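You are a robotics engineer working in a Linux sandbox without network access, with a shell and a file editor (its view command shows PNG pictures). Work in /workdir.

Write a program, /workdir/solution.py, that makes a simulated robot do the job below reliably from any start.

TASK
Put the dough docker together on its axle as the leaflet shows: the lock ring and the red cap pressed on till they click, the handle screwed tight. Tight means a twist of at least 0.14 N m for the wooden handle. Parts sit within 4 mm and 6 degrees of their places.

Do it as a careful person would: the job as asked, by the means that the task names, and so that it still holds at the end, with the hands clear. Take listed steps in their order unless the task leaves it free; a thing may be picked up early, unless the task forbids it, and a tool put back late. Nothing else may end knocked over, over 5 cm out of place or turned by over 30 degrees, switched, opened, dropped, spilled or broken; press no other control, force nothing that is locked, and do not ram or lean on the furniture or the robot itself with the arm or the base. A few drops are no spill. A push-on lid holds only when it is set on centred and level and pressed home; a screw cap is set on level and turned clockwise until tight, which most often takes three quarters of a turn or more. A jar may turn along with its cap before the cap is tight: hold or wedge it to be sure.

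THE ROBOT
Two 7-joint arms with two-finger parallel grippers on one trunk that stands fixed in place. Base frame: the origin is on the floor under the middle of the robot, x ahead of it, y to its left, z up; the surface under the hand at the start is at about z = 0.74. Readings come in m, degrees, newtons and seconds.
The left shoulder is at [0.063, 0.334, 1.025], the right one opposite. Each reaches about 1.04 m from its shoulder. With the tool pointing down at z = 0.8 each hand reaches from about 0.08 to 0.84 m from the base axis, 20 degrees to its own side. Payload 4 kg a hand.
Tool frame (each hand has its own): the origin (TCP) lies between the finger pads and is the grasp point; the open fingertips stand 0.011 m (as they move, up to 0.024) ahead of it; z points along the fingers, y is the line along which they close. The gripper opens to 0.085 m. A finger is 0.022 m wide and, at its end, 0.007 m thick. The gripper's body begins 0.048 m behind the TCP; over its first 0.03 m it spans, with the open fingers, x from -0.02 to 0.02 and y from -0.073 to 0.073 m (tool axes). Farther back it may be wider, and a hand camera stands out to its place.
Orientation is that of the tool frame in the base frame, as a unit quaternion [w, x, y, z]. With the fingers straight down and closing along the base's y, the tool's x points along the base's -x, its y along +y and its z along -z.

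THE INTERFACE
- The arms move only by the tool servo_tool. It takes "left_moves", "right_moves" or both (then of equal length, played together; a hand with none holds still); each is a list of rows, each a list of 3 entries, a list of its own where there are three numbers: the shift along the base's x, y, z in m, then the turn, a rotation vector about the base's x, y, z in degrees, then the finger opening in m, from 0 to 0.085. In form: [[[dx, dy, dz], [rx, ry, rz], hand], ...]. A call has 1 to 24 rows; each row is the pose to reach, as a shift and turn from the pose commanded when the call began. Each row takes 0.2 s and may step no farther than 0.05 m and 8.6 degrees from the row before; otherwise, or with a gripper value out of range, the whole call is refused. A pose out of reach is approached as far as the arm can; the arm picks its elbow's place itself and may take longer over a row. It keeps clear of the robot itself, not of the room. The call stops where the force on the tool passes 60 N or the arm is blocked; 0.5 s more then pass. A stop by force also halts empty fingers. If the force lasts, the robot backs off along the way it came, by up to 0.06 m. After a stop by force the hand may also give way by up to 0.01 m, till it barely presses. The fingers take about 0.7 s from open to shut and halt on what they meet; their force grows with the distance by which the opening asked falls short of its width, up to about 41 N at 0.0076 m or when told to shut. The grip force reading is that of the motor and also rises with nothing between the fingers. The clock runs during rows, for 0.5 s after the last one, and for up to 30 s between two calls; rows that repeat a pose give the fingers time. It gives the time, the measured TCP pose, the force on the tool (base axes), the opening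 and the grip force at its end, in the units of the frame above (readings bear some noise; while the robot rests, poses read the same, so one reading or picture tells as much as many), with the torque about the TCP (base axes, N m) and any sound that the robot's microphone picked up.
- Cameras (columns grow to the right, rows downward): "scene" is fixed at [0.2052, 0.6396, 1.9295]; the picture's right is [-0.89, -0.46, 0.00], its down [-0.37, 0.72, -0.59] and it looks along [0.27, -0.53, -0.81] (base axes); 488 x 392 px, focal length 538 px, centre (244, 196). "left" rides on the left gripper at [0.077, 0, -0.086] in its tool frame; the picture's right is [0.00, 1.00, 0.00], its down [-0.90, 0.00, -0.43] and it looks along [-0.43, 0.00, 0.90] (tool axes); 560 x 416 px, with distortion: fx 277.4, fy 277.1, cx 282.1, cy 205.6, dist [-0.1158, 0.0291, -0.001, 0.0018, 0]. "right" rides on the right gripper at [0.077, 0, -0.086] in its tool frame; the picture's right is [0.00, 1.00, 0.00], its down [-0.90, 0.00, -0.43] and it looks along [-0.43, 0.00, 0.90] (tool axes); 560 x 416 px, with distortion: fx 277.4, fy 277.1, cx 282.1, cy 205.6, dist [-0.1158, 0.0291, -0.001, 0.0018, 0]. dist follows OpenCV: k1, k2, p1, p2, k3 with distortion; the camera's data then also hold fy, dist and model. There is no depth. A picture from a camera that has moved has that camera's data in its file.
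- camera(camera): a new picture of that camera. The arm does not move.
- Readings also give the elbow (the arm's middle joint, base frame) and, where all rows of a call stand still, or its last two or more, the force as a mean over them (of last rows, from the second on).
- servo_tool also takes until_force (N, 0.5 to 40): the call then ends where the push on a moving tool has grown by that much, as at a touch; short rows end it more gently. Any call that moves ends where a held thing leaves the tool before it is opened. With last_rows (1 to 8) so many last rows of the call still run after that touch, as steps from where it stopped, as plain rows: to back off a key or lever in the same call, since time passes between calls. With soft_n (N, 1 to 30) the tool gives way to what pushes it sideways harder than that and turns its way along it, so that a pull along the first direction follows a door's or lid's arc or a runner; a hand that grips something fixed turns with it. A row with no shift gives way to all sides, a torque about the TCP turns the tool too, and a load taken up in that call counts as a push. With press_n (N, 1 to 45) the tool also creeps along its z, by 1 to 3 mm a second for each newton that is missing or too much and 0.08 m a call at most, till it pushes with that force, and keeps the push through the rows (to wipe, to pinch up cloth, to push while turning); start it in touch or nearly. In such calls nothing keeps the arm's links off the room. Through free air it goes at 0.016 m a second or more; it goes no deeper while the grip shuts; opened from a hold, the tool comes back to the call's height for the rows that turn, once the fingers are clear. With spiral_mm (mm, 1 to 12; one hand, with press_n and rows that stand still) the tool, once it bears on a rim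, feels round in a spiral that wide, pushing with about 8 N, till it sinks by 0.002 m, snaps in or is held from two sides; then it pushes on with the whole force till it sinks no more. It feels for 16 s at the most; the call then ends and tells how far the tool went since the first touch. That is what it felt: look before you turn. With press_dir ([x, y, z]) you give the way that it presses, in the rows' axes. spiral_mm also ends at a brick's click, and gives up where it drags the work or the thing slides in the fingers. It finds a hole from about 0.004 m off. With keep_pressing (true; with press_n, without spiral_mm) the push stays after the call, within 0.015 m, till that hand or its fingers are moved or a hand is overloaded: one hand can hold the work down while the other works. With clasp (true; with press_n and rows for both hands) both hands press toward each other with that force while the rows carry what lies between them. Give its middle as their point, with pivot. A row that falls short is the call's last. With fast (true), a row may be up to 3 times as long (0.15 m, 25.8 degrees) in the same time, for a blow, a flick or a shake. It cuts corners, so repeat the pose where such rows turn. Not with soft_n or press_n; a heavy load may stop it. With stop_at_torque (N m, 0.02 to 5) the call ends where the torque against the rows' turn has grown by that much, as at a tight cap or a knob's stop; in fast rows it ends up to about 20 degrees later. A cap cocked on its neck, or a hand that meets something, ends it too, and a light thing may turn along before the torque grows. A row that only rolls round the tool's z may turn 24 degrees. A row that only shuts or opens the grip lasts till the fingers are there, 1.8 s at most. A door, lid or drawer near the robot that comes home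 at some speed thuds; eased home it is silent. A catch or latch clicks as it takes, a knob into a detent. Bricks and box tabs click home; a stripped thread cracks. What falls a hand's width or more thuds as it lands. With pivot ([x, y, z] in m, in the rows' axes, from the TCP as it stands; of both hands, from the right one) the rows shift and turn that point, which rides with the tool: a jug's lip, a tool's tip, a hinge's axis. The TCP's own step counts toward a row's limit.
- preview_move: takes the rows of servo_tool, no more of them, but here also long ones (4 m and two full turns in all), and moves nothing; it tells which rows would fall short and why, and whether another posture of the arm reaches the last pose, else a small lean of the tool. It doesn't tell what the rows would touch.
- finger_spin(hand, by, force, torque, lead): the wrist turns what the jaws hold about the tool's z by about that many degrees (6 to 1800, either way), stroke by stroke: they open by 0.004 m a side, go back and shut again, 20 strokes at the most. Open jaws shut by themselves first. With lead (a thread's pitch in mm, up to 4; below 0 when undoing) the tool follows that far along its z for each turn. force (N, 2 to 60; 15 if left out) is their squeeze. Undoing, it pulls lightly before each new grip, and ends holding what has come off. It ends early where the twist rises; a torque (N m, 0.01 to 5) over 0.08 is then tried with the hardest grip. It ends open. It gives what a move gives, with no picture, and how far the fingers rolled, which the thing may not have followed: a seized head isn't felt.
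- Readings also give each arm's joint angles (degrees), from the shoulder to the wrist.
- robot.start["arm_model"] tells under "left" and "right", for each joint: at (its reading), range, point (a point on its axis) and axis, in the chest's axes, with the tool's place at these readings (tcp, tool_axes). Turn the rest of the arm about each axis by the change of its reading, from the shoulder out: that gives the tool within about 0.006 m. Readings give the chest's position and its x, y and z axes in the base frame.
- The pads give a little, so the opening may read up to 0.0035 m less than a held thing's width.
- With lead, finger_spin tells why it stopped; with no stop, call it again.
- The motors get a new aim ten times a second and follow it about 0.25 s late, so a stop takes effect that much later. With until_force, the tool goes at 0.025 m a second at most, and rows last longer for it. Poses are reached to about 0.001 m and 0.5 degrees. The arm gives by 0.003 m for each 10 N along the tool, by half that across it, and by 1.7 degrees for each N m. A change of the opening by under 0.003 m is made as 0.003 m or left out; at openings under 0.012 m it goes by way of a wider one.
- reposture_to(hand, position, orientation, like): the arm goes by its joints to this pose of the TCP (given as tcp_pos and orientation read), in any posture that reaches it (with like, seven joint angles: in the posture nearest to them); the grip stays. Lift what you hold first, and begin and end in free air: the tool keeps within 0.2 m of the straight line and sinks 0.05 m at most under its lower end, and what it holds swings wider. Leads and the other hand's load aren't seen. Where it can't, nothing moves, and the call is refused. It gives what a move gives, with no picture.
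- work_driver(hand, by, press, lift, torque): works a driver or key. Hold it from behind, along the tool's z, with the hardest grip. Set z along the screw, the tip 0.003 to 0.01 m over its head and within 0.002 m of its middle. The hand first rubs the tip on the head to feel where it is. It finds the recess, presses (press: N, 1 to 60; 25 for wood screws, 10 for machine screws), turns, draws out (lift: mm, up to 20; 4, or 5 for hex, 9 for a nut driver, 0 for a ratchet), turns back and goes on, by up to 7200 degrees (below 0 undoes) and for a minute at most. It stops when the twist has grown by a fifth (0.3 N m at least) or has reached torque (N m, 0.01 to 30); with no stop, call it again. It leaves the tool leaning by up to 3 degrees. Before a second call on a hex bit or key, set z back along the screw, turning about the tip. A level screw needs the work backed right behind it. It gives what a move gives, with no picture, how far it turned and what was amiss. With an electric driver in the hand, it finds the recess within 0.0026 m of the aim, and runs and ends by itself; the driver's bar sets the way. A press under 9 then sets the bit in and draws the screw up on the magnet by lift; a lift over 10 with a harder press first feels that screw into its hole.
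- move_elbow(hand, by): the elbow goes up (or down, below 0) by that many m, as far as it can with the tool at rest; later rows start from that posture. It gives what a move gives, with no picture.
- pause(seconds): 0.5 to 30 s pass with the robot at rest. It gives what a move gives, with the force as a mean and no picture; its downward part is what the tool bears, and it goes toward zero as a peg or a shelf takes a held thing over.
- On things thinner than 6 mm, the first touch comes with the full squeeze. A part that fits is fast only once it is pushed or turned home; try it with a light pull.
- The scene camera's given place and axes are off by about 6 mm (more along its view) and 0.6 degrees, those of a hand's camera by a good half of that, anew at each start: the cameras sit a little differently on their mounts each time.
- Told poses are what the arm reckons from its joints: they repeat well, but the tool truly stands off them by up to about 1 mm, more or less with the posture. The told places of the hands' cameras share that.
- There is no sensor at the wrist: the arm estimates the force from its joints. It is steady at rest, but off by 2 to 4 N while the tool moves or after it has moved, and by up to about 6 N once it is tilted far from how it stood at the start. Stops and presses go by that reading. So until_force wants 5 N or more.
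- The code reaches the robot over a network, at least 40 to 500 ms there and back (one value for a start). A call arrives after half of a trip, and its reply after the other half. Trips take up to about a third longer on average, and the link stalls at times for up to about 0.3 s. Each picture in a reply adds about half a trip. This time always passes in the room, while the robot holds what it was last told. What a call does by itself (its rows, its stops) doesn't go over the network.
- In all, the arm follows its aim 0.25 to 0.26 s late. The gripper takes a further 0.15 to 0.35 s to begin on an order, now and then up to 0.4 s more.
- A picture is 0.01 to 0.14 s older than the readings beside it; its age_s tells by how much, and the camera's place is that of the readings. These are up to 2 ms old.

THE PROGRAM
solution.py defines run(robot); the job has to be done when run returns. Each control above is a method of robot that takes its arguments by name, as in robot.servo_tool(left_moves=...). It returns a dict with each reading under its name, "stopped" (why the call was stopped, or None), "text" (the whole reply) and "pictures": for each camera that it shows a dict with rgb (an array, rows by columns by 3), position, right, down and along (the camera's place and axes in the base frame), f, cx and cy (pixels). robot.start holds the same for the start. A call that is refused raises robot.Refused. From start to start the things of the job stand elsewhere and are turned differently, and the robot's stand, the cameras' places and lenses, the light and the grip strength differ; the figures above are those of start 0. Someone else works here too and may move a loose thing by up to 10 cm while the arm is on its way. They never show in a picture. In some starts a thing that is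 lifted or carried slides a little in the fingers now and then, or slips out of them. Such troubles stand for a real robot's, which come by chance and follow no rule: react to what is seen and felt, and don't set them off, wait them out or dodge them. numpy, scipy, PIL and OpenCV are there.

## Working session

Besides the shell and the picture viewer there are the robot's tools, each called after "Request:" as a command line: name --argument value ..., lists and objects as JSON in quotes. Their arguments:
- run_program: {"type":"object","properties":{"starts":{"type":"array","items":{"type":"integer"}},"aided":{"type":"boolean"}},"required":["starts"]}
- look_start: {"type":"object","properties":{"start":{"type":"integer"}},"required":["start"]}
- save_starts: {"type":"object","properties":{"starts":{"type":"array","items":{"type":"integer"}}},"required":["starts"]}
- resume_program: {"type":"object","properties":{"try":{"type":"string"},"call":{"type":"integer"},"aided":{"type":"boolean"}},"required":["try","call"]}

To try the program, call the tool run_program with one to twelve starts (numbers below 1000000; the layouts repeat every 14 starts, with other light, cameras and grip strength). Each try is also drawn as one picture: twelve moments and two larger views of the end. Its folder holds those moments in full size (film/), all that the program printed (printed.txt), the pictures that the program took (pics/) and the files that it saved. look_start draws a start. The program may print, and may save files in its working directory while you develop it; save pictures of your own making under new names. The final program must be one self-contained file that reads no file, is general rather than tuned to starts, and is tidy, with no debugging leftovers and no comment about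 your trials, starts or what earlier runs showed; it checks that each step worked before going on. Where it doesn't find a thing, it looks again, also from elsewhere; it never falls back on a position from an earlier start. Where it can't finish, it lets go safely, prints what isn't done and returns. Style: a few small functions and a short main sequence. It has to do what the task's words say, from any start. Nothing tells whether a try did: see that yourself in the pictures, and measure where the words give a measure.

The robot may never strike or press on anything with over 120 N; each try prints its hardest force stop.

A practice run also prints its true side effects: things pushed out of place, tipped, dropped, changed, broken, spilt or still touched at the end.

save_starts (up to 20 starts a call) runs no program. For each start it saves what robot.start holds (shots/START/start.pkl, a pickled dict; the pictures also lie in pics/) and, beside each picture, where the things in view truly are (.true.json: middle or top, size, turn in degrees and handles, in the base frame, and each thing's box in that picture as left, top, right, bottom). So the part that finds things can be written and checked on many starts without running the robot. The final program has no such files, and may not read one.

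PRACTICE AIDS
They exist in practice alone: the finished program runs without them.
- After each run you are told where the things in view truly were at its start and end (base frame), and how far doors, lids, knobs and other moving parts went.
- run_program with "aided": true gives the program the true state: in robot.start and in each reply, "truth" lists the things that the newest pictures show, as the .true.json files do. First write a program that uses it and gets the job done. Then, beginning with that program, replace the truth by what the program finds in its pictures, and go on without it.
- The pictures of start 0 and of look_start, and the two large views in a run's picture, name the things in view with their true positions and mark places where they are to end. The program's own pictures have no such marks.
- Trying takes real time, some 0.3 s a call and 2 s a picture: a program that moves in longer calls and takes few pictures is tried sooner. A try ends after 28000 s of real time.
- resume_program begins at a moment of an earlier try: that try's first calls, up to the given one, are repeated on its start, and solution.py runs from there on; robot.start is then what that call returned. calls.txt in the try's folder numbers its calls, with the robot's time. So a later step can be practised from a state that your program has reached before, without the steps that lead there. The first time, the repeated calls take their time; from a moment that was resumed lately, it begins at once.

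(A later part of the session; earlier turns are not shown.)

```bash
cd /workdir && cat src/g_job.py src/h_mount.py src/i_main.py
```

```text
# ---------------------------------------------------------------- the workplace

# Where the left hand looks over the table from (x, y, z, azimuth, tilt); the right one mirrors it.
LOOKOUTS = ((0.58, 0.32, 1.08, 0, 20), (0.60, 0.16, 1.04, -65, 25), (0.58, 0.05, 1.08, 0, 20),
            (0.56, 0.10, 1.06, 55, 25), (0.47, 0.10, 1.01, -10, 30))
SHIFTS = ((0, 0, 0), (0.02, 0.06, -0.02), (0.02, -0.06, 0.0))


class Workplace:
    """The two arms, and what is known of the board, the loose parts and the parts on the axle."""

    def __init__(self, robot):
        self.arms = [Arm(robot, 'left'), Arm(robot, 'right')]
        self.board = self.bench = self.axle = None
        self.loose, self.stack, self.doubt = [], [], None

    def relief(self, without=None, finished=False):
        """All that stands on the table; with `finished`, as if the docker were complete."""
        if self.board is None:
            return Relief()
        relief = Relief(self.bench.heights.copy())
        relief.add(laid_out(self.board, circle(0.012)), TIP_Z)
        for thing in self.loose + self.stack:
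            if thing is not without:
                relief.add(thing.points)
        if finished:
            relief.add(laid_out(self.board, circle(0.060)), POST_Z)
            relief.add(laid_out(self.board, circle(0.036)), STUD_Z)
        return relief

    def wanted(self, kind):
        return NEEDED[kind] - sum(thing.kind == kind for thing in self.stack)

    def travel(self, arm, goal):
        path = route(arm, goal, self.relief(), arm.opening)
        if path is None:
            raise Setback('no clear way for the hand')
        if not arm.follow(path):
            raise Setback(arm.reply['stopped'] or 'the arm fell short')
        if arm.distance_to(goal) > 0.0018:  # in free air, this means that the robot's own aim is another
            say(arm, 'RESYNC')  #D
            arm.aim = arm.pose
            arm.move(goal)

    def park(self, arm):
        if arm.distance_to(arm.home) > 0.01:
            self.travel(arm, arm.home)
        if arm.twist > 0.3:
            say(arm, 'drifted')  #D
            arm.unfold()

    def go(self, arm, goal):
        """Moves a hand to a pose, after the other one has gone out of its way."""
        for other in self.arms:
            if other is not arm or (arm.twist > 1 and apart(arm.aim, goal) > 0.05):
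                self.park(other)
        self.travel(arm, goal)

    def look(self, arm):
        """A picture for finding loose parts: what the block and the axle cover is left out."""
        view = arm.look()
        if self.board is not None:
            view.hide(carry(self.board, box_points(np.array([(-0.032, -0.032, 0), (0.032, 0.032, 0.05)]), 1)))
            view.hide(np.vstack([np.r_[self.board[:2, 3], z] + 0.004 * np.r_[np.eye(3), -np.eye(3)] for z in (BLOCK_Z, TIP_Z)]))
            for thing in self.stack:
                view.hide(thing.points)
        return view

    def look_from(self, arm, tools):
        """Pictures from those of the poses that are in reach and clear."""
        relief, hand = self.relief().grown(0.02), np.vstack(hand_points(WIDEST))
        views = []
        for tool in tools:
            tool = arm.climb(tool, tool[2, 3] + max(0, 0.025 - relief.headroom(carry(tool, hand))))[-1]
            if arm.reaches(tool) and relief.headroom(carry(tool, hand)) > 0.02:
                self.go(arm, tool)
                views.append(self.look(arm))
        return views

    def survey(self, shift=(0, 0, 0)):
        return [view for arm in self.arms for view in self.look_from(arm, [
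            frame(tool_axes(azimuth * arm.side, tilt), np.add((x, y * arm.side, z), shift))
            for x, y, z, azimuth, tilt in LOOKOUTS])]

    def note(self, found, kept=()):
        """Takes newly found parts, and as many of those known before as are still wanted."""
        known = [old for old in kept if not any(old.overlaps(new) for new in found)]
        ranked = sorted(found + known, key=lambda thing: -thing.quality)
        self.loose = [thing for kind in NEEDED for thing in [t for t in ranked if t.kind == kind][:self.wanted(kind)]]
        log('loose', [(t.kind, t.pose[:3, 3].round(3).tolist(), round(lean(t.pose)), round(t.quality, 2)) for t in found if t in self.loose])  #D

    def missing(self):
        return [kind for kind in NEEDED if sum(thing.kind == kind for thing in self.loose) < self.wanted(kind)]

    def look_everywhere(self, shift=(0, 0, 0)):
        self.note(search(self.survey(shift), self.board, [kind for kind in NEEDED if self.wanted(kind)]))

    def look_around(self, at, kinds):
        """Looks at a place from three sides and notes the parts of these kinds around it."""
        arm = min(self.arms, key=lambda arm: np.linalg.norm(at - arm.shoulder))
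        outward, tools = bearing(at - arm.shoulder), []
        for swivel, back in ((-35, 0.11), (0, 0.04), (35, 0.11)):
            tool = frame(tool_axes(outward + swivel, 25), (*(at - back * heading(outward + swivel))[:2], 0.80))
            tools.append(arm.climb(tool, 0.88)[-1])
        found = search(self.look_from(arm, tools), self.board, kinds, around=at)
        self.note(found, self.loose)

    def begin(self):
        """Brings the arms into posture, and finds the cameras' errors, the board and the parts."""
        for arm in self.arms:
            arm.move(frame(arm.aim[:3, :3], arm.home[:3, 3] + (-0.1, 0, 0.04)))
            arm.unfold()
        views = []
        for shift in SHIFTS:
            views += self.survey(shift)
            self.park(self.arms[1])
            calibrate(views)
            self.board = find_board(views)
            if self.board is not None:
                self.bench, self.axle = bench_relief(self.board), upright((*self.board[:2, 3], TIP_Z))
                return self.note(search(views, self.board, NEEDED))
        raise Setback('the axle was not found')

    def lose(self, thing):
        """Forgets a part, and keeps its place in mind for a new look."""
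        self.loose = [other for other in self.loose if other is not thing]
        self.doubt = thing.pose[:3, 3]

    def parts(self, kind):
        """The loose parts of a kind, the nearest to the axle first; looks again where none is known."""
        for shift in SHIFTS:
            if not any(thing.kind == kind for thing in self.loose):
                self.look_everywhere(shift)
        things = sorted((thing for thing in self.loose if thing.kind == kind), key=lambda t: apart(t.pose, self.board))
        if not things:
            raise GiveUp(f'no {kind} is to be seen')
        return things


# ---------------------------------------------------------------- fetching

def allows(place, arm, opening, *tools):
    """Whether there is a clear way to each of these poses, and the arm's joints allow the visit."""
    poses, relief = [arm.aim], place.relief()
    for tool in tools:
        if route(arm, nudged(tool, 0.03 * UP), relief, opening) is None:
            return False
        above = arm.climb(tool, tool[2, 3] + 0.06)[-1]
        poses += arm.swing(poses[-1], above)[::-6][::-1] + [tool, above]
    return arm.can_follow(poses[1:25])


def plan_direct(place, thing, finished=False):
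    """A grasp from which the part can go straight onto the axle."""
    options = grasps(place.arms, thing, place.relief(thing, finished), lambda grasp: fit_to_mount(grasp, place.board))
    return next((g for g in itertools.islice(options, 12) if allows(place, g.arm, g.opening, g.tool)), None)


def plan_relay(place, thing):
    """A grasp from which the part can be put down at a free place, upright if that can be done."""
    relief = place.relief(thing)
    places, grown = free_places(place.board, relief, thing.pose[:3, 3]), relief.grown(0.008)
    for suits in (fit_to_stand, lambda grasp: not fit_to_stand(grasp)):
        pairs = ((grasp, tool) for grasp in itertools.islice(grasps(place.arms, thing, relief, suits), 200)
                 for tool in itertools.islice(put_downs(grasp, places, grown), 2))
        for grasp, tool in itertools.islice(pairs, 12):
            if allows(place, grasp.arm, grasp.opening, grasp.tool, tool):
                return grasp
    return None


def confirm(place, thing, arm, tool):
    """Looks at a part from just above a tool pose, and corrects its place."""
    place.go(arm, arm.climb(tool, tool[2, 3] + 0.07)[-1])
    view, poses = place.look(arm), [thing.pose]
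    if thing.kind == 'handle' and lean(thing.pose) > 45:
        poses.append(thing.pose @ frame(turn([180, 0, 0]), -0.007 * UP))
    fits = [fit([view], thing.shape, pose, LEVEL, 0.004) for pose in poses]
    pose = max(fits, key=lambda pose: support([view], thing.shape, pose))
    log('confirm', thing.kind, ((pose - thing.pose)[:3, 3] * 1000).round(1), turn_between(thing.pose, pose).round(1), np.round([support([view], thing.shape, p) for p in fits], 2))  #D
    keep(view, 'hover', [(thing.kind, pose)])  #D
    if support([view], thing.shape, pose) < 0.4:
        place.lose(thing)
        raise Setback(f'the {thing.kind} is not where it was')
    thing.pose = pose


def pick(place, thing, grasp, plan):
    """Takes a part up: after a near look from above the grasp, the grasp is planned anew."""
    grasp.arm.opening = grasp.opening
    confirm(place, thing, grasp.arm, grasp.tool)
    grasp = plan(place, thing)
    if grasp is None:
        raise Setback(f'no room for the fingers at the {thing.kind}')
    arm, above = grasp.arm, 0.05 if thing.kind in TALL else 0.03
    arm.opening = grasp.opening
    place.go(arm, nudged(grasp.tool, above * UP))
    place.lose(thing)
    if not arm.lower(above):
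        say(arm, f'touched {(arm.pose[2, 3] - grasp.tool[2, 3]) * 1000:.1f}')  #D
        if arm.pose[2, 3] > grasp.tool[2, 3] + 0.002:
            raise Setback(f'the fingers met something over the {thing.kind}')
        arm.move(nudged(arm.pose, 0.001 * UP))
    grasp.in_hand = np.linalg.inv(arm.pose) @ thing.pose
    grasp.in_hand[1, 3] = 0
    arm.grip(grasp.width - 0.012)
    say(arm, 'picked ' + thing.kind)  #D
    if abs(arm.gap - grasp.width) > 0.0045:
        raise Setback(f'the fingers missed the {thing.kind}')
    arm.held, place.doubt = grasp, None
    return grasp


def put_down(place, grasp):
    """Sets the held part down at a free place, and looks how it has come to rest."""
    arm, relief = grasp.arm, place.relief()
    tools = put_downs(grasp, free_places(place.board, relief, grasp.pose[:3, 3]), relief.grown(0.008))
    tool = next((tool for tool in itertools.islice(tools, 12) if allows(place, arm, arm.opening, tool)), grasp.tool)
    place.go(arm, nudged(tool, 0.018 * UP))
    arm.lower(0.012)
    arm.rise(tool[2, 3] - 0.001 - arm.aim[2, 3], step=0.002, until_force=TOUCH)
    say(arm, f'put down {(arm.pose[2, 3] - tool[2, 3]) * 1000:.1f}')  #D
    placed, arm.held = Thing(grasp.kind, grasp.pose, 0), None
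    arm.grip(grasp.width + 0.02)
    place.loose.append(placed)
    arm.follow(arm.climb(arm.aim, arm.aim[2, 3] + 0.05))
    place.look_around(placed.pose[:3, 3], [grasp.kind])


def push_aside(place, thing):
    """Slides a part that can't be gripped to where it has more room; False if there is no way to."""
    options = itertools.islice(pushes(place.arms, thing, place.board, place.relief(thing)), 12)
    arm, start, end = next((push for push in options if allows(place, push[0], 0, *push[1:])), (None,) * 3)
    if arm is None:
        return False
    arm.opening = 0
    place.go(arm, nudged(start, 0.04 * UP))
    place.lose(thing)
    if arm.lower(0.04):
        arm.move(end, step=0.005, until_force=2 * TOUCH)
    say(arm, 'pushed')  #D
    arm.follow([nudged(arm.aim, 0.1 * (start - end)[:3, 3])] + arm.climb(arm.aim, arm.aim[2, 3] + 0.05)[1:])
    arm.opening = WIDEST
    place.look_around(thing.pose[:3, 3], [thing.kind])
    return True


def ease(place, thing):
    """Makes a part easier to take: moves it, or else one of its neighbours."""
    for near in sorted(place.loose, key=lambda other: apart(other.pose, thing.pose)):
        if apart(near.pose, thing.pose) < 0.1:
            grasp = plan_relay(place, near)
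            if grasp:
                return put_down(place, pick(place, near, grasp, plan_relay))
            if push_aside(place, near):
                return None
    place.lose(thing)
    raise Setback(f'the {thing.kind} can be neither gripped nor pushed')


def fetch(place, kind):
    """Takes up a part of a kind, in a grasp from which it can go onto the axle."""
    for _ in range(5):
        things = place.parts(kind)
        for thing in things:
            grasp = plan_direct(place, thing)
            if grasp:
                return pick(place, thing, grasp, plan_direct)
        ease(place, things[0])
    raise Setback(f'found no way to take the {kind}')


def clear_the_axle(place):
    """Moves the parts that the growing stack would put out of the hands' reach."""
    for _ in range(8):
        near = sorted((thing for thing in place.loose if apart(thing.pose, place.board) < 0.13),
                      key=lambda thing: apart(thing.pose, place.board))
        thing = next((thing for thing in near if not plan_direct(place, thing, finished=True)), None)
        if thing is None:
            return
        log('clearing', thing.kind, thing.pose[:3, 3])  #D
        ease(place, thing)


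def recover(place):
    """After a setback: draws the hands back, puts down what they hold, and looks again where things are in doubt."""
    for arm in place.arms:
        if arm.held and arm.gap < arm.held.width - 0.006:
            place.doubt, arm.held = arm.held.pose[:3, 3], None
        if arm.distance_to(arm.home) > 0.01:
            if not arm.held:
                arm.grip(max(arm.opening, arm.gap + 0.01))
            arm.follow(arm.climb(arm.aim, arm.aim[2, 3] + 0.05))
            if arm.held:
                put_down(place, arm.held)
            place.park(arm)
    if place.doubt is not None:
        place.look_around(place.doubt, [kind for kind in NEEDED if place.wanted(kind)])
        place.doubt = None
        if place.missing():
            place.look_everywhere()


# ---------------------------------------------------------------- mounting

SQUARE_HOLED = ('wheel', 'spacer', 'lock ring')
HELD = (0.003, 0.0005, 0.003, 0.02, 2, 10)
LOWEST_Z = 0.895  # any lower, and the axle would meet the palm of a hand that holds a ring
# Where a part is offered, try by try: ahead of and beside the measured place (mm).
OFFERS = ((0, 0), (0, 0), (0.9, 0), (-0.9, 0), (0, 0.9), (0, -0.9), (1.7, 0), (-1.7, 0), (1, 1.2), (1, -1.2),
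          (-1, 1.2), (-1, -1.2))


def goes_onto(kind):
    """The shape that a part is aimed at, the height of that shape, and the height at which the part could catch."""
    if kind == 'cap':
        return 'stub', STUD_Z - 0.0095, STUD_Z
    return ('post', POST_Z, POST_Z) if kind in SQUARE_HOLED else ('tip', TIP_Z, TIP_Z)


def over_axle(arm, kind, in_hand, target, bottom):
    """The tool pose that holds a part on the target's axis, its square in line, its lower face at a height."""
    at = np.r_[target[:2, 3], bottom + SHAPES[kind].height / 2]
    tool = holding_upright(arm, in_hand, at, 0)
    if kind in SQUARE_HOLED:
        tool = holding_upright(arm, in_hand, at, wrap(bearing(target[:, 0]) - bearing((tool @ in_hand)[:, 0]), 90))
    return tool


def sight(place, grasp, kind):
    """Holds a part just short of the axle, and measures it and what it goes onto in one picture."""
    arm, shape = grasp.arm, SHAPES[kind]
    name, z, entry = goes_onto(kind)
    tool = over_axle(arm, kind, grasp.in_hand, place.axle, max(entry, TIP_Z) + 0.015)
    azimuth = attitude(tool)[0]
    place.go(arm, nudged(tool, -(shape.radius + 0.024) * heading(azimuth)))
    view = arm.look()
    guess = arm.pose @ grasp.in_hand
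    held = fit([view], shape, guess, HELD, 0.003, azimuth)
    view.hide(carry(held, shape.points))
    target = settle([view], name, frame(place.axle[:3, :3], (*place.axle[:2, 3], z)), LEVEL, 0.003)
    view.mask_hand()
    log('sight', kind, 'held', (turn(-azimuth * UP) @ (held[:3, 3] - guess[:3, 3]) * 1000).round(1), (turn(-azimuth * UP) @ turn_between(guess, held)).round(1), round(support([view], shape, held), 2), 'target', target.pose[:2, 3].round(4), round(bearing(target.pose[:, 0]), 1), round(target.quality, 2), off_truth(kind, held))  #D
    keep(view, 'sight', [(kind, held), (name, target.pose)])  #D
    grasp.in_hand = np.linalg.inv(arm.pose) @ held
    place.axle = target.pose


def thread(place, grasp, kind, seat):
    """Lowers a held part onto the axle, till it is past the point where it could catch."""
    arm, entry = grasp.arm, goes_onto(kind)[2]
    for offer in OFFERS:
        sight(place, grasp, kind)
        above = over_axle(arm, kind, grasp.in_hand, place.axle, max(entry, TIP_Z) + 0.008)
        above = nudged(above, turn(attitude(above)[0] * UP) @ (*offer, 0) * MM)
        arm.move(above)
        heights = np.r_[np.arange(max(entry, TIP_Z) + 0.004, entry + 0.003, -0.004), entry - np.arange(-2, 8, 2) * MM]
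        arm.follow([nudged(above, (z - max(entry, TIP_Z) - 0.008) * UP) for z in heights], until_force=TOUCH)
        say(arm, f'  offer {offer} bottom {grasp.bottom:.4f} off {(((arm.pose @ grasp.in_hand)[:2, 3] - place.axle[:2, 3]) * 1000).round(1)}')  #D
        if grasp.bottom < entry - 0.003:
            return
        arm.move(nudged(above, 0.01 * UP))
    raise Setback(f'the {kind} would not go on')


def let_go(place, grasp, kind, seat):
    """Lowers a threaded part as far as the hand can, and lets it slide to its seat."""
    arm = grasp.arm
    arm.lower(grasp.bottom - (seat if kind == 'core' else max(seat, LOWEST_Z)))
    say(arm, f'  low {grasp.bottom:.4f}')  #D
    arm.held = None
    arm.grip(grasp.width + 0.014)
    pose = upright((*place.axle[:2, 3], seat + SHAPES[kind].height / 2), bearing((arm.pose @ grasp.in_hand)[:, 0]))
    place.stack.append(Thing(kind, pose, 1))
    if kind == 'core':
        place.axle = pose


def inspect(place, arm):
    """Looks at the newest part on the axle from above and behind, and fits it."""
    thing = place.stack[-1]
    top = max(TIP_Z, thing.points[:, 2].max())
    azimuth = bearing(place.axle[:3, 3] - arm.shoulder)
    place.go(arm, frame(tool_axes(azimuth, 25), np.r_[place.axle[:2, 3], top + 0.025] - 0.085 * heading(azimuth)))
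    view = arm.look()
    if thing.kind not in ('core', 'handle', 'cap'):
        post = len(place.stack) > 2 and thing.kind != 'collar'
        column = np.r_[laid_out(place.axle, square(0.017) if post else circle(0.008))]
        view.hide(np.vstack([column + (z - column[0, 2]) * UP for z in (thing.points[:, 2].max(), POST_Z if post else TIP_Z)]))
        view.hide(np.vstack([laid_out(upright((*place.axle[:2, 3], z)), circle(0.008)) for z in (POST_Z, TIP_Z)]))
    seen = fit([view], thing.shape, thing.pose, (0.003, 0.003, 0.003, 0.02, 0.02, 10), 0.002)
    log('inspect', thing.kind, ((seen - thing.pose)[:3, 3] * 1000).round(1), round(support([view], thing.shape, seen), 2), off_truth(thing.kind, seen))  #D
    keep(view, 'after', [(thing.kind, seen)])  #D


# ---------------------------------------------------------------- the job

def insist(place, action, *arguments):
    """Does one piece of the job, with a new try after each setback."""
    for attempt in range(8):
        try:
            if attempt:
                recover(place)
            return action(place, *arguments)
        except Setback as setback:
            print(f'Setback: {setback}.')
    raise GiveUp('too many setbacks')
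```

```bash
cd /workdir && cat hooks.py build.py x2.py x3.py x6.py sub.py
```

```text
# ---- dev hooks
import pickle, time
np.set_printoptions(precision=4, suppress=True, linewidth=250)
DEV = dict(n=0, calls=0, last=None, truth={})
def log(*a): print(f"[{DEV['calls']}]", *a)
def say(arm, t=''):
    r = arm.reply; n = arm.name
    extra = {k: v for k, v in r.items() if not k.startswith(('left', 'right', 'chest', 'stopped')) and k not in ('t', 'text', 'truth', 'pictures', 'arm_model')}
    log(t, n[0], 't', r['t'], 'z %.4f' % arm.pose[2, 3], 'err', ((arm.pose - arm.aim)[:3, 3] * 1000).round(1), 'att', np.round(attitude(arm.pose)), 'F', r[n + '_force'], 'M', r[n + '_moment'], 'Mz %.2f' % (arm.pose[:3, 2] @ r[n + '_moment']), 'gap', arm.gap, 'q', np.round(r[n + '_joint angles']).astype(int).tolist(), (r['stopped'] or '')[:70], extra or '')
def keep(view, tag, items=()):
    DEV['n'] += 1
    pickle.dump(dict(pic=view.lens, tool=view.tool, gap=view.gap, err=view.arm.mount_error, hand=view.arm.name, items=items, clear=np.packbits(view.clear)), open(f"{DEV['calls']:04d}_{tag}.pkl", 'wb'))
class Counting:
    def __init__(s, robot): s.r = robot
    def __getattr__(s, k):
        f = getattr(s.r, k)
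        if k in ('start', 'Refused'): return f
        def call(**kw):
            DEV['calls'] += 1; DEV['last'] = r = f(**kw)
            if 'fall short' in r.get('text', '') : log('preview:', r['text'][:160].replace('\n', ' '))
            if k == 'servo_tool':
                odd = [l for l in r['text'].split('\n') if not l.startswith(('t:', 'left_', 'right_', 'chest', 'stopped', 'heard')) and 'joints allow' not in l and l.strip()]
                if odd: log('TEXT', str(odd)[:260])
            return r
        return call
def truth(*names):
    for t in (DEV['last'] or {}).get('truth', []):
        if t['name'] in names or (not names and t['centre'][2] > 0.82): log('   truth', t['name'], t['centre'], t['yaw'], t['tilt'], t['foot_top_z'])
def checkpoint(place, name, **more):
    st = dict(board=place.board, axle=place.axle, loose=[(t.kind, t.pose, t.quality) for t in place.loose], stack=[(t.kind, t.pose, t.quality) for t in place.stack], arms=[(a.aim, a.opening, a.held and dict(a.held.__dict__, arm=None, shape=None), a.mount_error) for a in place.arms], calls=DEV['calls'], **more)
    pickle.dump(st, open(f'cp_{name}.pkl', 'wb')); log('checkpoint', name)
def restore(place, st):
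    place.board, place.axle = st['board'], st['axle']; place.bench = bench_relief(place.board); DEV['calls'] = st['calls']
    place.loose, place.stack = [[Thing(*t) for t in st[k]] for k in ('loose', 'stack')]
    for a, v in zip(place.arms, st['arms']):
        a.aim, a.opening, held, a.mount_error = v
        if held: a.held = Grasp.__new__(Grasp); a.held.__dict__.update(held, arm=a, shape=SHAPES[held['kind']])
    return st
TNAMES={'collar':'brass collar','core':'square core','wheel':'spiked wheel','spacer':'spacer ring','lock ring':'lock ring','handle':'wooden handle','cap':'handle cap'}
def off_truth(kind, pose):
    ts = [t for t in (DEV['last'] or {}).get('truth', []) if t['name'] == TNAMES[kind]]
    if not ts: return ''
    t = min(ts, key=lambda t: np.linalg.norm(pose[:3, 3] - t['centre']))
    return f"| est-true {((pose[:3, 3] - t['centre']) * 1000).round(1)} tilt {t['tilt']} z {t['foot_top_z']}"
import glob,sys,pickle,base64,re
# build.py final | build.py exp.py [checkpoint.pkl]
src=''.join(open(f).read() for f in sorted(glob.glob('/workdir/src/*.py')))
if sys.argv[1]=='final':
    src=''.join(l for l in src.splitlines(True) if not l.rstrip().endswith('#D'))
    src=src.rstrip()+'\n'
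else:
    src+='\n'+open('hooks.py').read()
    if len(sys.argv)>2:
        b=open(sys.argv[2],'rb').read(); print('resume at call',pickle.loads(b)['calls'])
        src+=f'import base64\nSTATE=pickle.loads(base64.b64decode({base64.b64encode(b)!r}))\n'
    src+=open(sys.argv[1]).read()
compile(src,'solution.py','exec'); open('solution.py','w').write(src); print(len(src.splitlines()),'lines')
def step(place, kind, seat):
    grasp = fetch(place, kind)
    thread(place, grasp, kind, seat)
    let_go(place, grasp, kind, seat)
    inspect(place, grasp.arm)
def run(robot):
    place = Workplace(Counting(robot)); t0=time.time()
    place.begin(); log('begun', time.time()-t0); checkpoint(place,'begun')
    insist(place, clear_the_axle)
    for i,(kind, seat) in enumerate(STEPS[:12]):
        checkpoint(place, f's{i}')
        insist(place, step, kind, seat)
        log('done', kind, round(time.time()-t0))
    checkpoint(place,'s12')
def step(place, kind, seat):
    grasp = fetch(place, kind)
    thread(place, grasp, kind, seat)
    let_go(place, grasp, kind, seat)
    inspect(place, grasp.arm)
def run(robot):
    place = Workplace(Counting(robot)); restore(place, STATE); t0=time.time()
    arm = place.arms[0]
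    at = np.r_[place.axle[:2, 3], 0.941]
    axes = tool_axes(bearing(at - arm.shoulder), 15)
    tool = frame(axes, at - axes @ (-0.010, 0, fingertip(0.025)))
    arm.opening = 0.025
    place.go(arm, nudged(tool, 0.03 * UP))
    arm.lower(0.02); say(arm, 'above')
    arm.rise(-0.016, step=0.002, until_force=6); say(arm, f'touch {(arm.pose-tool)[2,3]*1000:.1f}')
    for i in range(9):
        arm.rise(-0.002); say(arm, f'press {(arm.pose-tool)[2,3]*1000:.1f}')
        if 'click' in arm.reply['text']: print(arm.reply['text']); print(list(arm.reply)); break
        if arm.reply['left_force'][2] > 48: break
    arm.rise(0.04)
    inspect(place, arm)
    checkpoint(place, 'pressed')
    insist(place, step, *STEPS[12])
    checkpoint(place, 's13')
    grasp = insist(place, fetch, 'handle')
    checkpoint(place, 'handle', in_hand=grasp.in_hand)
    sight(place, grasp, 'handle')
def about(pose, axis, degrees):
    return upright(axis, degrees) @ frame(at=-np.asarray(axis)) @ pose
def show(arm, t):
    r = arm.reply; log(f"{t} az {attitude(arm.pose)[0]:.1f} z {arm.pose[2,3]:.4f} lag {turn_between(arm.aim, arm.pose)[2]:.1f} F {r['right_force']} M {r['right_moment']} Mt {arm.pose[:3,2] @ r['right_moment']:.2f} gap {arm.gap} {r.get('heard', '')} {(r['stopped'] or '')[:200]}")
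def run(robot):
    place = Workplace(Counting(robot)); restore(place, STATE); t0=time.time()
    arm = place.arms[1]; at = np.r_[place.axle[:2, 3], 1.0]
    start = nudged(about(arm.aim, at, 10), -0.001 * UP)
    place.stack.append(Thing('handle', upright((*at[:2], 0.99), attitude(arm.aim)[0]), 1))
    arm.grip(0.046); arm.follow([about(arm.aim, at, -a) for a in (7, 14, 21, 28, 35)]); place.park(arm); place.go(arm, nudged(start, 0.06 * UP)); arm.move(start); say(arm, 'back')
    for stroke in range(22):
        arm.grip(0.012)
        goal = about(start, at, -90)
        for k in range(4):
            left = attitude(arm.aim)[0] - attitude(goal)[0]
            ok = arm.follow([about(arm.aim, at, -a) for a in np.linspace(0, left, 2 + int(left / 6))[1:]], stop_at_torque=(0.2, 0.3, 0.4, 0.5)[k]); show(arm, f'{stroke}.{k}')
            if ok or arm.reply.get('heard'): break
        if stroke % 4 == 0 or not ok: arm.look(); truth('wooden handle', 'docker axle')
        if not ok or arm.reply.get('heard'): break
        arm.grip(0.046); arm.follow([about(start, at, -a) for a in np.arange(82.5, -1, -7.5)]); checkpoint(place, f'open{stroke}')
    for k in range(12):
        arm.follow([about(arm.aim, at, -3)]); show(arm, 'more')
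    arm.look(); truth('wooden handle', 'docker axle')
def sub(f,a,b):
    f='/workdir/src/'+f if '/' not in f and f[1]=='_' else f
    s=open(f).read(); assert s.count(a)==1,(f,a,s.count(a)); open(f,'w').write(s.replace(a,b))
```

```bash
cd /workdir; ls; ls runs; cat ov.py dev.py; cat shots/1/pics/*scene*.true.json | head -c 5000
```

```text
build.py
cal.pkl
collect.py
dev.py
found.pkl
handpic.py
hooks.py
kin.py
lib0.py
lib1.py
mont.py
o1.txt
o2.txt
ov.py
pics
runs
shots
solution.py
src
src_v1
start0
sub.py
t1.py
t10.py
t2.py
t3.py
t4.py
t5.py
t5b.py
t6.py
t7.py
t8.py
t9.py
tab.py
tb.py
tw.py
tz.py
up.py
v
x1.py
x2.py
x3.py
x4.py
x5.py
x6.py
002_start0
003_start0
004_start0
005_start1
006_start2
007_start0
007_start3
007_start4
007_start5
007_start6
007_start8
008_start1
009_start11
009_start13
009_start24
009_start26
009_start7
009_start9
010_start1
011_start1
012_start1
013_start1
014_start1
015_start1
016_start1
017_start1
018_start1
# ov.py dir out cols half k names... : overlays of kept views
from dev import *
def kept(path):
    d=pickle.load(open(path,'rb')); a=FakeArm(d['hand']); a.pose,a.gap,a.mount_error=d['tool'],d['gap'],d['err']
    v=View(d['pic'],a); v.items=d['items']; v.name=os.path.basename(path)[:-4]; return v
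if __name__=='__main__':
    dr,out,cols,half,k=sys.argv[1:6]; ims=[]
    for pat in sys.argv[6:]:
        for f in sorted(glob.glob(f'{dr}/*{pat}*.pkl')):
            v=kept(f); items=[(SHAPES[k_],p) for k_,p in v.items]
            c=np.mean([p[:3,3] for _,p in items],0) if items else v.pose[:3,3]+0.1*v.pose[:3,2]
            ims.append(label(overlay(v,items,c,int(half),int(k)),v.name+' '+' '.join('%.2f'%support([v],s,p) for s,p in items)))
    sheet(ims,int(cols),out)
import glob,pickle,json,os,sys,time
import numpy as np
SRC=''.join(open(f).read() for f in sorted(glob.glob('/workdir/src/*.py')))
exec(compile(SRC,'SRC','exec'))
np.set_printoptions(precision=4,suppress=True,linewidth=200)
class FakeArm:
    def __init__(s,name): s.name=name; s.mount_error=np.eye(4)
def load(path,arm):
    d=pickle.load(open(path,'rb')); q=d['q']
    arm.pose=frame(Rotation.from_quat([q[1],q[2],q[3],q[0]]).as_matrix(),d['p']); arm.gap=d['gap']
    v=View(d['pic'],arm); v.truth=d.get('truth'); v.name=os.path.basename(path)[:-4]; return v
NAMES={'brass collar':'collar','square core':'core','spiked wheel':'wheel','spacer ring':'spacer','lock ring':'lock ring','wooden handle':'handle','handle cap':'cap','docker axle':'axle'}
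def true_things(start):
    T={}
    for s in (start%14,start%14+14):
      for f in glob.glob(f'/workdir/shots/{s}/pics/*.true.json'):
        for t in json.load(open(f))['things']:
            if t['name'] in NAMES: T[(NAMES[t['name']],tuple(t['centre']))]=t
    if not any(k[0]=='axle' for k in T):
        c,y={10:([0.682,0.091,0.856],-87),12:([0.677,-0.153,0.856],-99)}[start%14]; T[('axle',tuple(c))]=dict(centre=c,yaw=y,tilt=0)
    return [(k[0],t) for k,t in T.items()]
def true_pose(kind,t):
    if kind=='handle' and t['tilt']>80: return frame(turn(t['yaw']*UP)@turn([0,90,0]),t['centre'])
    return upright(t['centre'],t['yaw'])
def overlay(view,items,centre=None,half=60,k=4,reach=2.0):
    c=view.project(items[0][1][:3,3] if centre is None else centre); o=np.rint(c-half).astype(int)
    M=np.array([[k,0,-k*o[0]],[0,k,-k*o[1]]],float)
    im=cv2.warpAffine(view.lens['rgb'][...,::-1].copy(),M,(2*half*k,2*half*k),flags=cv2.INTER_CUBIC)
    m=cv2.warpAffine(view.clear,M,(2*half*k,2*half*k)); cs,_=cv2.findContours(m,cv2.RETR_LIST,cv2.CHAIN_APPROX_NONE); cv2.drawContours(im,cs,-1,(255,128,0),1)
    for shape,pose in items:
        P,cr,off,cl=match_edges(view,shape,pose,reach)
        for p,f,w in zip(view.project(P),off,cl):
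            good=w*np.exp(-(f/1.3)**2)>0.4
            cv2.circle(im,tuple(np.rint((p-o)*k*4).astype(int)),4,(0,255,0) if good else (255,0,255),-1,cv2.LINE_AA,2)
    return im
def label(im,t): cv2.putText(im,t,(3,13),0,0.42,(0,255,255),1,cv2.LINE_AA); return im
def sheet(ims,cols,name='a'):
    ims=list(ims)
    while len(ims)%cols: ims.append(ims[0]*0)
    cv2.imwrite(f'/workdir/v/{name}.png',np.vstack([np.hstack(ims[i:i+cols]) for i in range(0,len(ims),cols)]))
DATA=sorted(glob.glob('/workdir/runs/00[679]_start*'),key=lambda d:int(d.split('start')[1]))
MOUNT=frame(Rotation.from_matrix(np.array([[0,1,0],[-0.9036,0,-0.4283],[-0.4283,0,0.9036]]).T).as_matrix(),(0.077,0,-0.086))
def run_views(d,gap=0.085):
    """the pictures that a run took, as views"""
    arms={n:FakeArm(n) for n in ('left','right')}; out=[]
    for f in sorted(glob.glob(d+'/pics/*.png')):
        n,hand=os.path.basename(f)[:-4].split('_')
        if hand=='scene' or int(n)==0: continue
        p=json.load(open(f[:-4]+'.json')); p['rgb']=cv2.imread(f)[...,::-1].copy(); a=arms[hand]
        cam=frame(Rotation.from_matrix(np.transpose([p['right'],p['down'],p['along']])).as_matrix(),p['position'])
        a.pose,a.gap=cam@np.linalg.inv(MOUNT),gap
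        v=View(p,a); v.name=n+hand[0]; out.append(v)
    return out
log=keep=say=off_truth=lambda *a,**k:None
{"time_s": 0.0, "things": [{"name": "brass collar", "centre": [0.502, -0.376, 0.756], "size": [0.02, 0.019, 0.008], "yaw": -139.0, "tilt": 0, "foot_top_z": [0.752, 0.76], "box": [364, 143, 372, 150]}, {"name": "brass collar", "centre": [0.503, -0.208, 0.756], "size": [0.02, 0.019, 0.008], "yaw": -109.0, "tilt": 0, "foot_top_z": [0.752, 0.76], "box": [333, 182, 342, 190]}, {"name": "square core", "centre": [0.723, -0.221, 0.805], "size": [0.032, 0.03, 0.105], "yaw": -137.0, "tilt": 0, "foot_top_z": [0.752, 0.857], "box": [256, 114, 266, 154]}, {"name": "spiked wheel", "centre": [0.727, -0.004, 0.757], "size": [0.056, 0.056, 0.01], "yaw": -57.0, "tilt": 0, "foot_top_z": [0.752, 0.762], "box": [193, 191, 218, 211]}, {"name": "spacer ring", "centre": [0.587, -0.08, 0.757], "size": [0.032, 0.032, 0.01], "yaw": -10.0, "tilt": 0, "foot_top_z": [0.752, 0.762], "box": [270, 198, 284, 212]}, {"name": "spiked wheel", "centre": [0.713, 0.157, 0.757], "size": [0.056, 0.056, 0.01], "yaw": -92.0, "tilt": 0, "foot_top_z": [0.752, 0.762], "box": [149, 239, 177, 264]}, {"name": "spacer ring", "centre": [0.565, -0.415, 0.757], "size": [0.032, 0.032, 0.01], "yaw": -142.0, "tilt": 0, "foot_top_z": [0.752, 0.762], "box": [345, 125, 358, 135]}, {"name": "spiked wheel", "centre": [0.76, 0.264, 0.757], "size": [0.056, 0.056, 0.01], "yaw": 127.0, "tilt": 0, "foot_top_z": [0.752, 0.762], "box": [93, 264, 123, 291]}, {"name": "spacer ring", "centre": [0.661, -0.23, 0.757], "size": [0.032, 0.032, 0.01], "yaw": -109.0, "tilt": 0, "foot_top_z": [0.752, 0.762]}, {"name": "spiked wheel", "centre": [0.614, 0.089, 0.757], "size": [0.056, 0.056, 0.01], "yaw": 125.0, "tilt": 0, "foot_top_z": [0.752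, 0.762], "box": [208, 238, 236, 263]}, {"name": "spacer ring", "centre": [0.694, -0.339, 0.757], "size": [0.032, 0.032, 0.01], "yaw": -51.0, "tilt": 0, "foot_top_z": [0.752, 0.762], "box": [292, 123, 300, 129]}, {"name": "spiked wheel", "centre": [0.617, 0.2, 0.757], "size": [0.056, 0.056, 0.01], "yaw": -93.0, "tilt": 0, "foot_top_z": [0.752, 0.762], "box": [172, 275, 201, 302]}, {"name": "lock ring", "centre": [0.604, 0.304, 0.756], "size": [0.039, 0.039, 0.009], "yaw": 74.0, "tilt": 0, "foot_top_z": [0.752, 0.761], "box": [143, 323, 166, 345]}, {"name": "wooden handle", "centre": [0.572, -0.232, 0.764], "size": [0.025, 0.025, 0.077], "yaw": 34.0, "tilt": 91, "foot_top_z": [0.751, 0.777], "box": [299, 160, 333, 173]}, {"name": "handle cap", "centre": [0.516, -0.102, 0.76], "size": [0.022, 0.022, 0.017], "yaw": -161.0, "tilt": 0, "foot_top_z": [0.752, 0.769], "box": [305, 206, 316, 217]}, {"name": "docker axle", "centre": [0.639, -0.065, 0.856], "size": [0.024, 0.024, 0.209], "yaw": -92.0, "tilt": 0, "foot_top_z": [0.752, 0.961], "box": [247, 125, 261, 191]}]}
```

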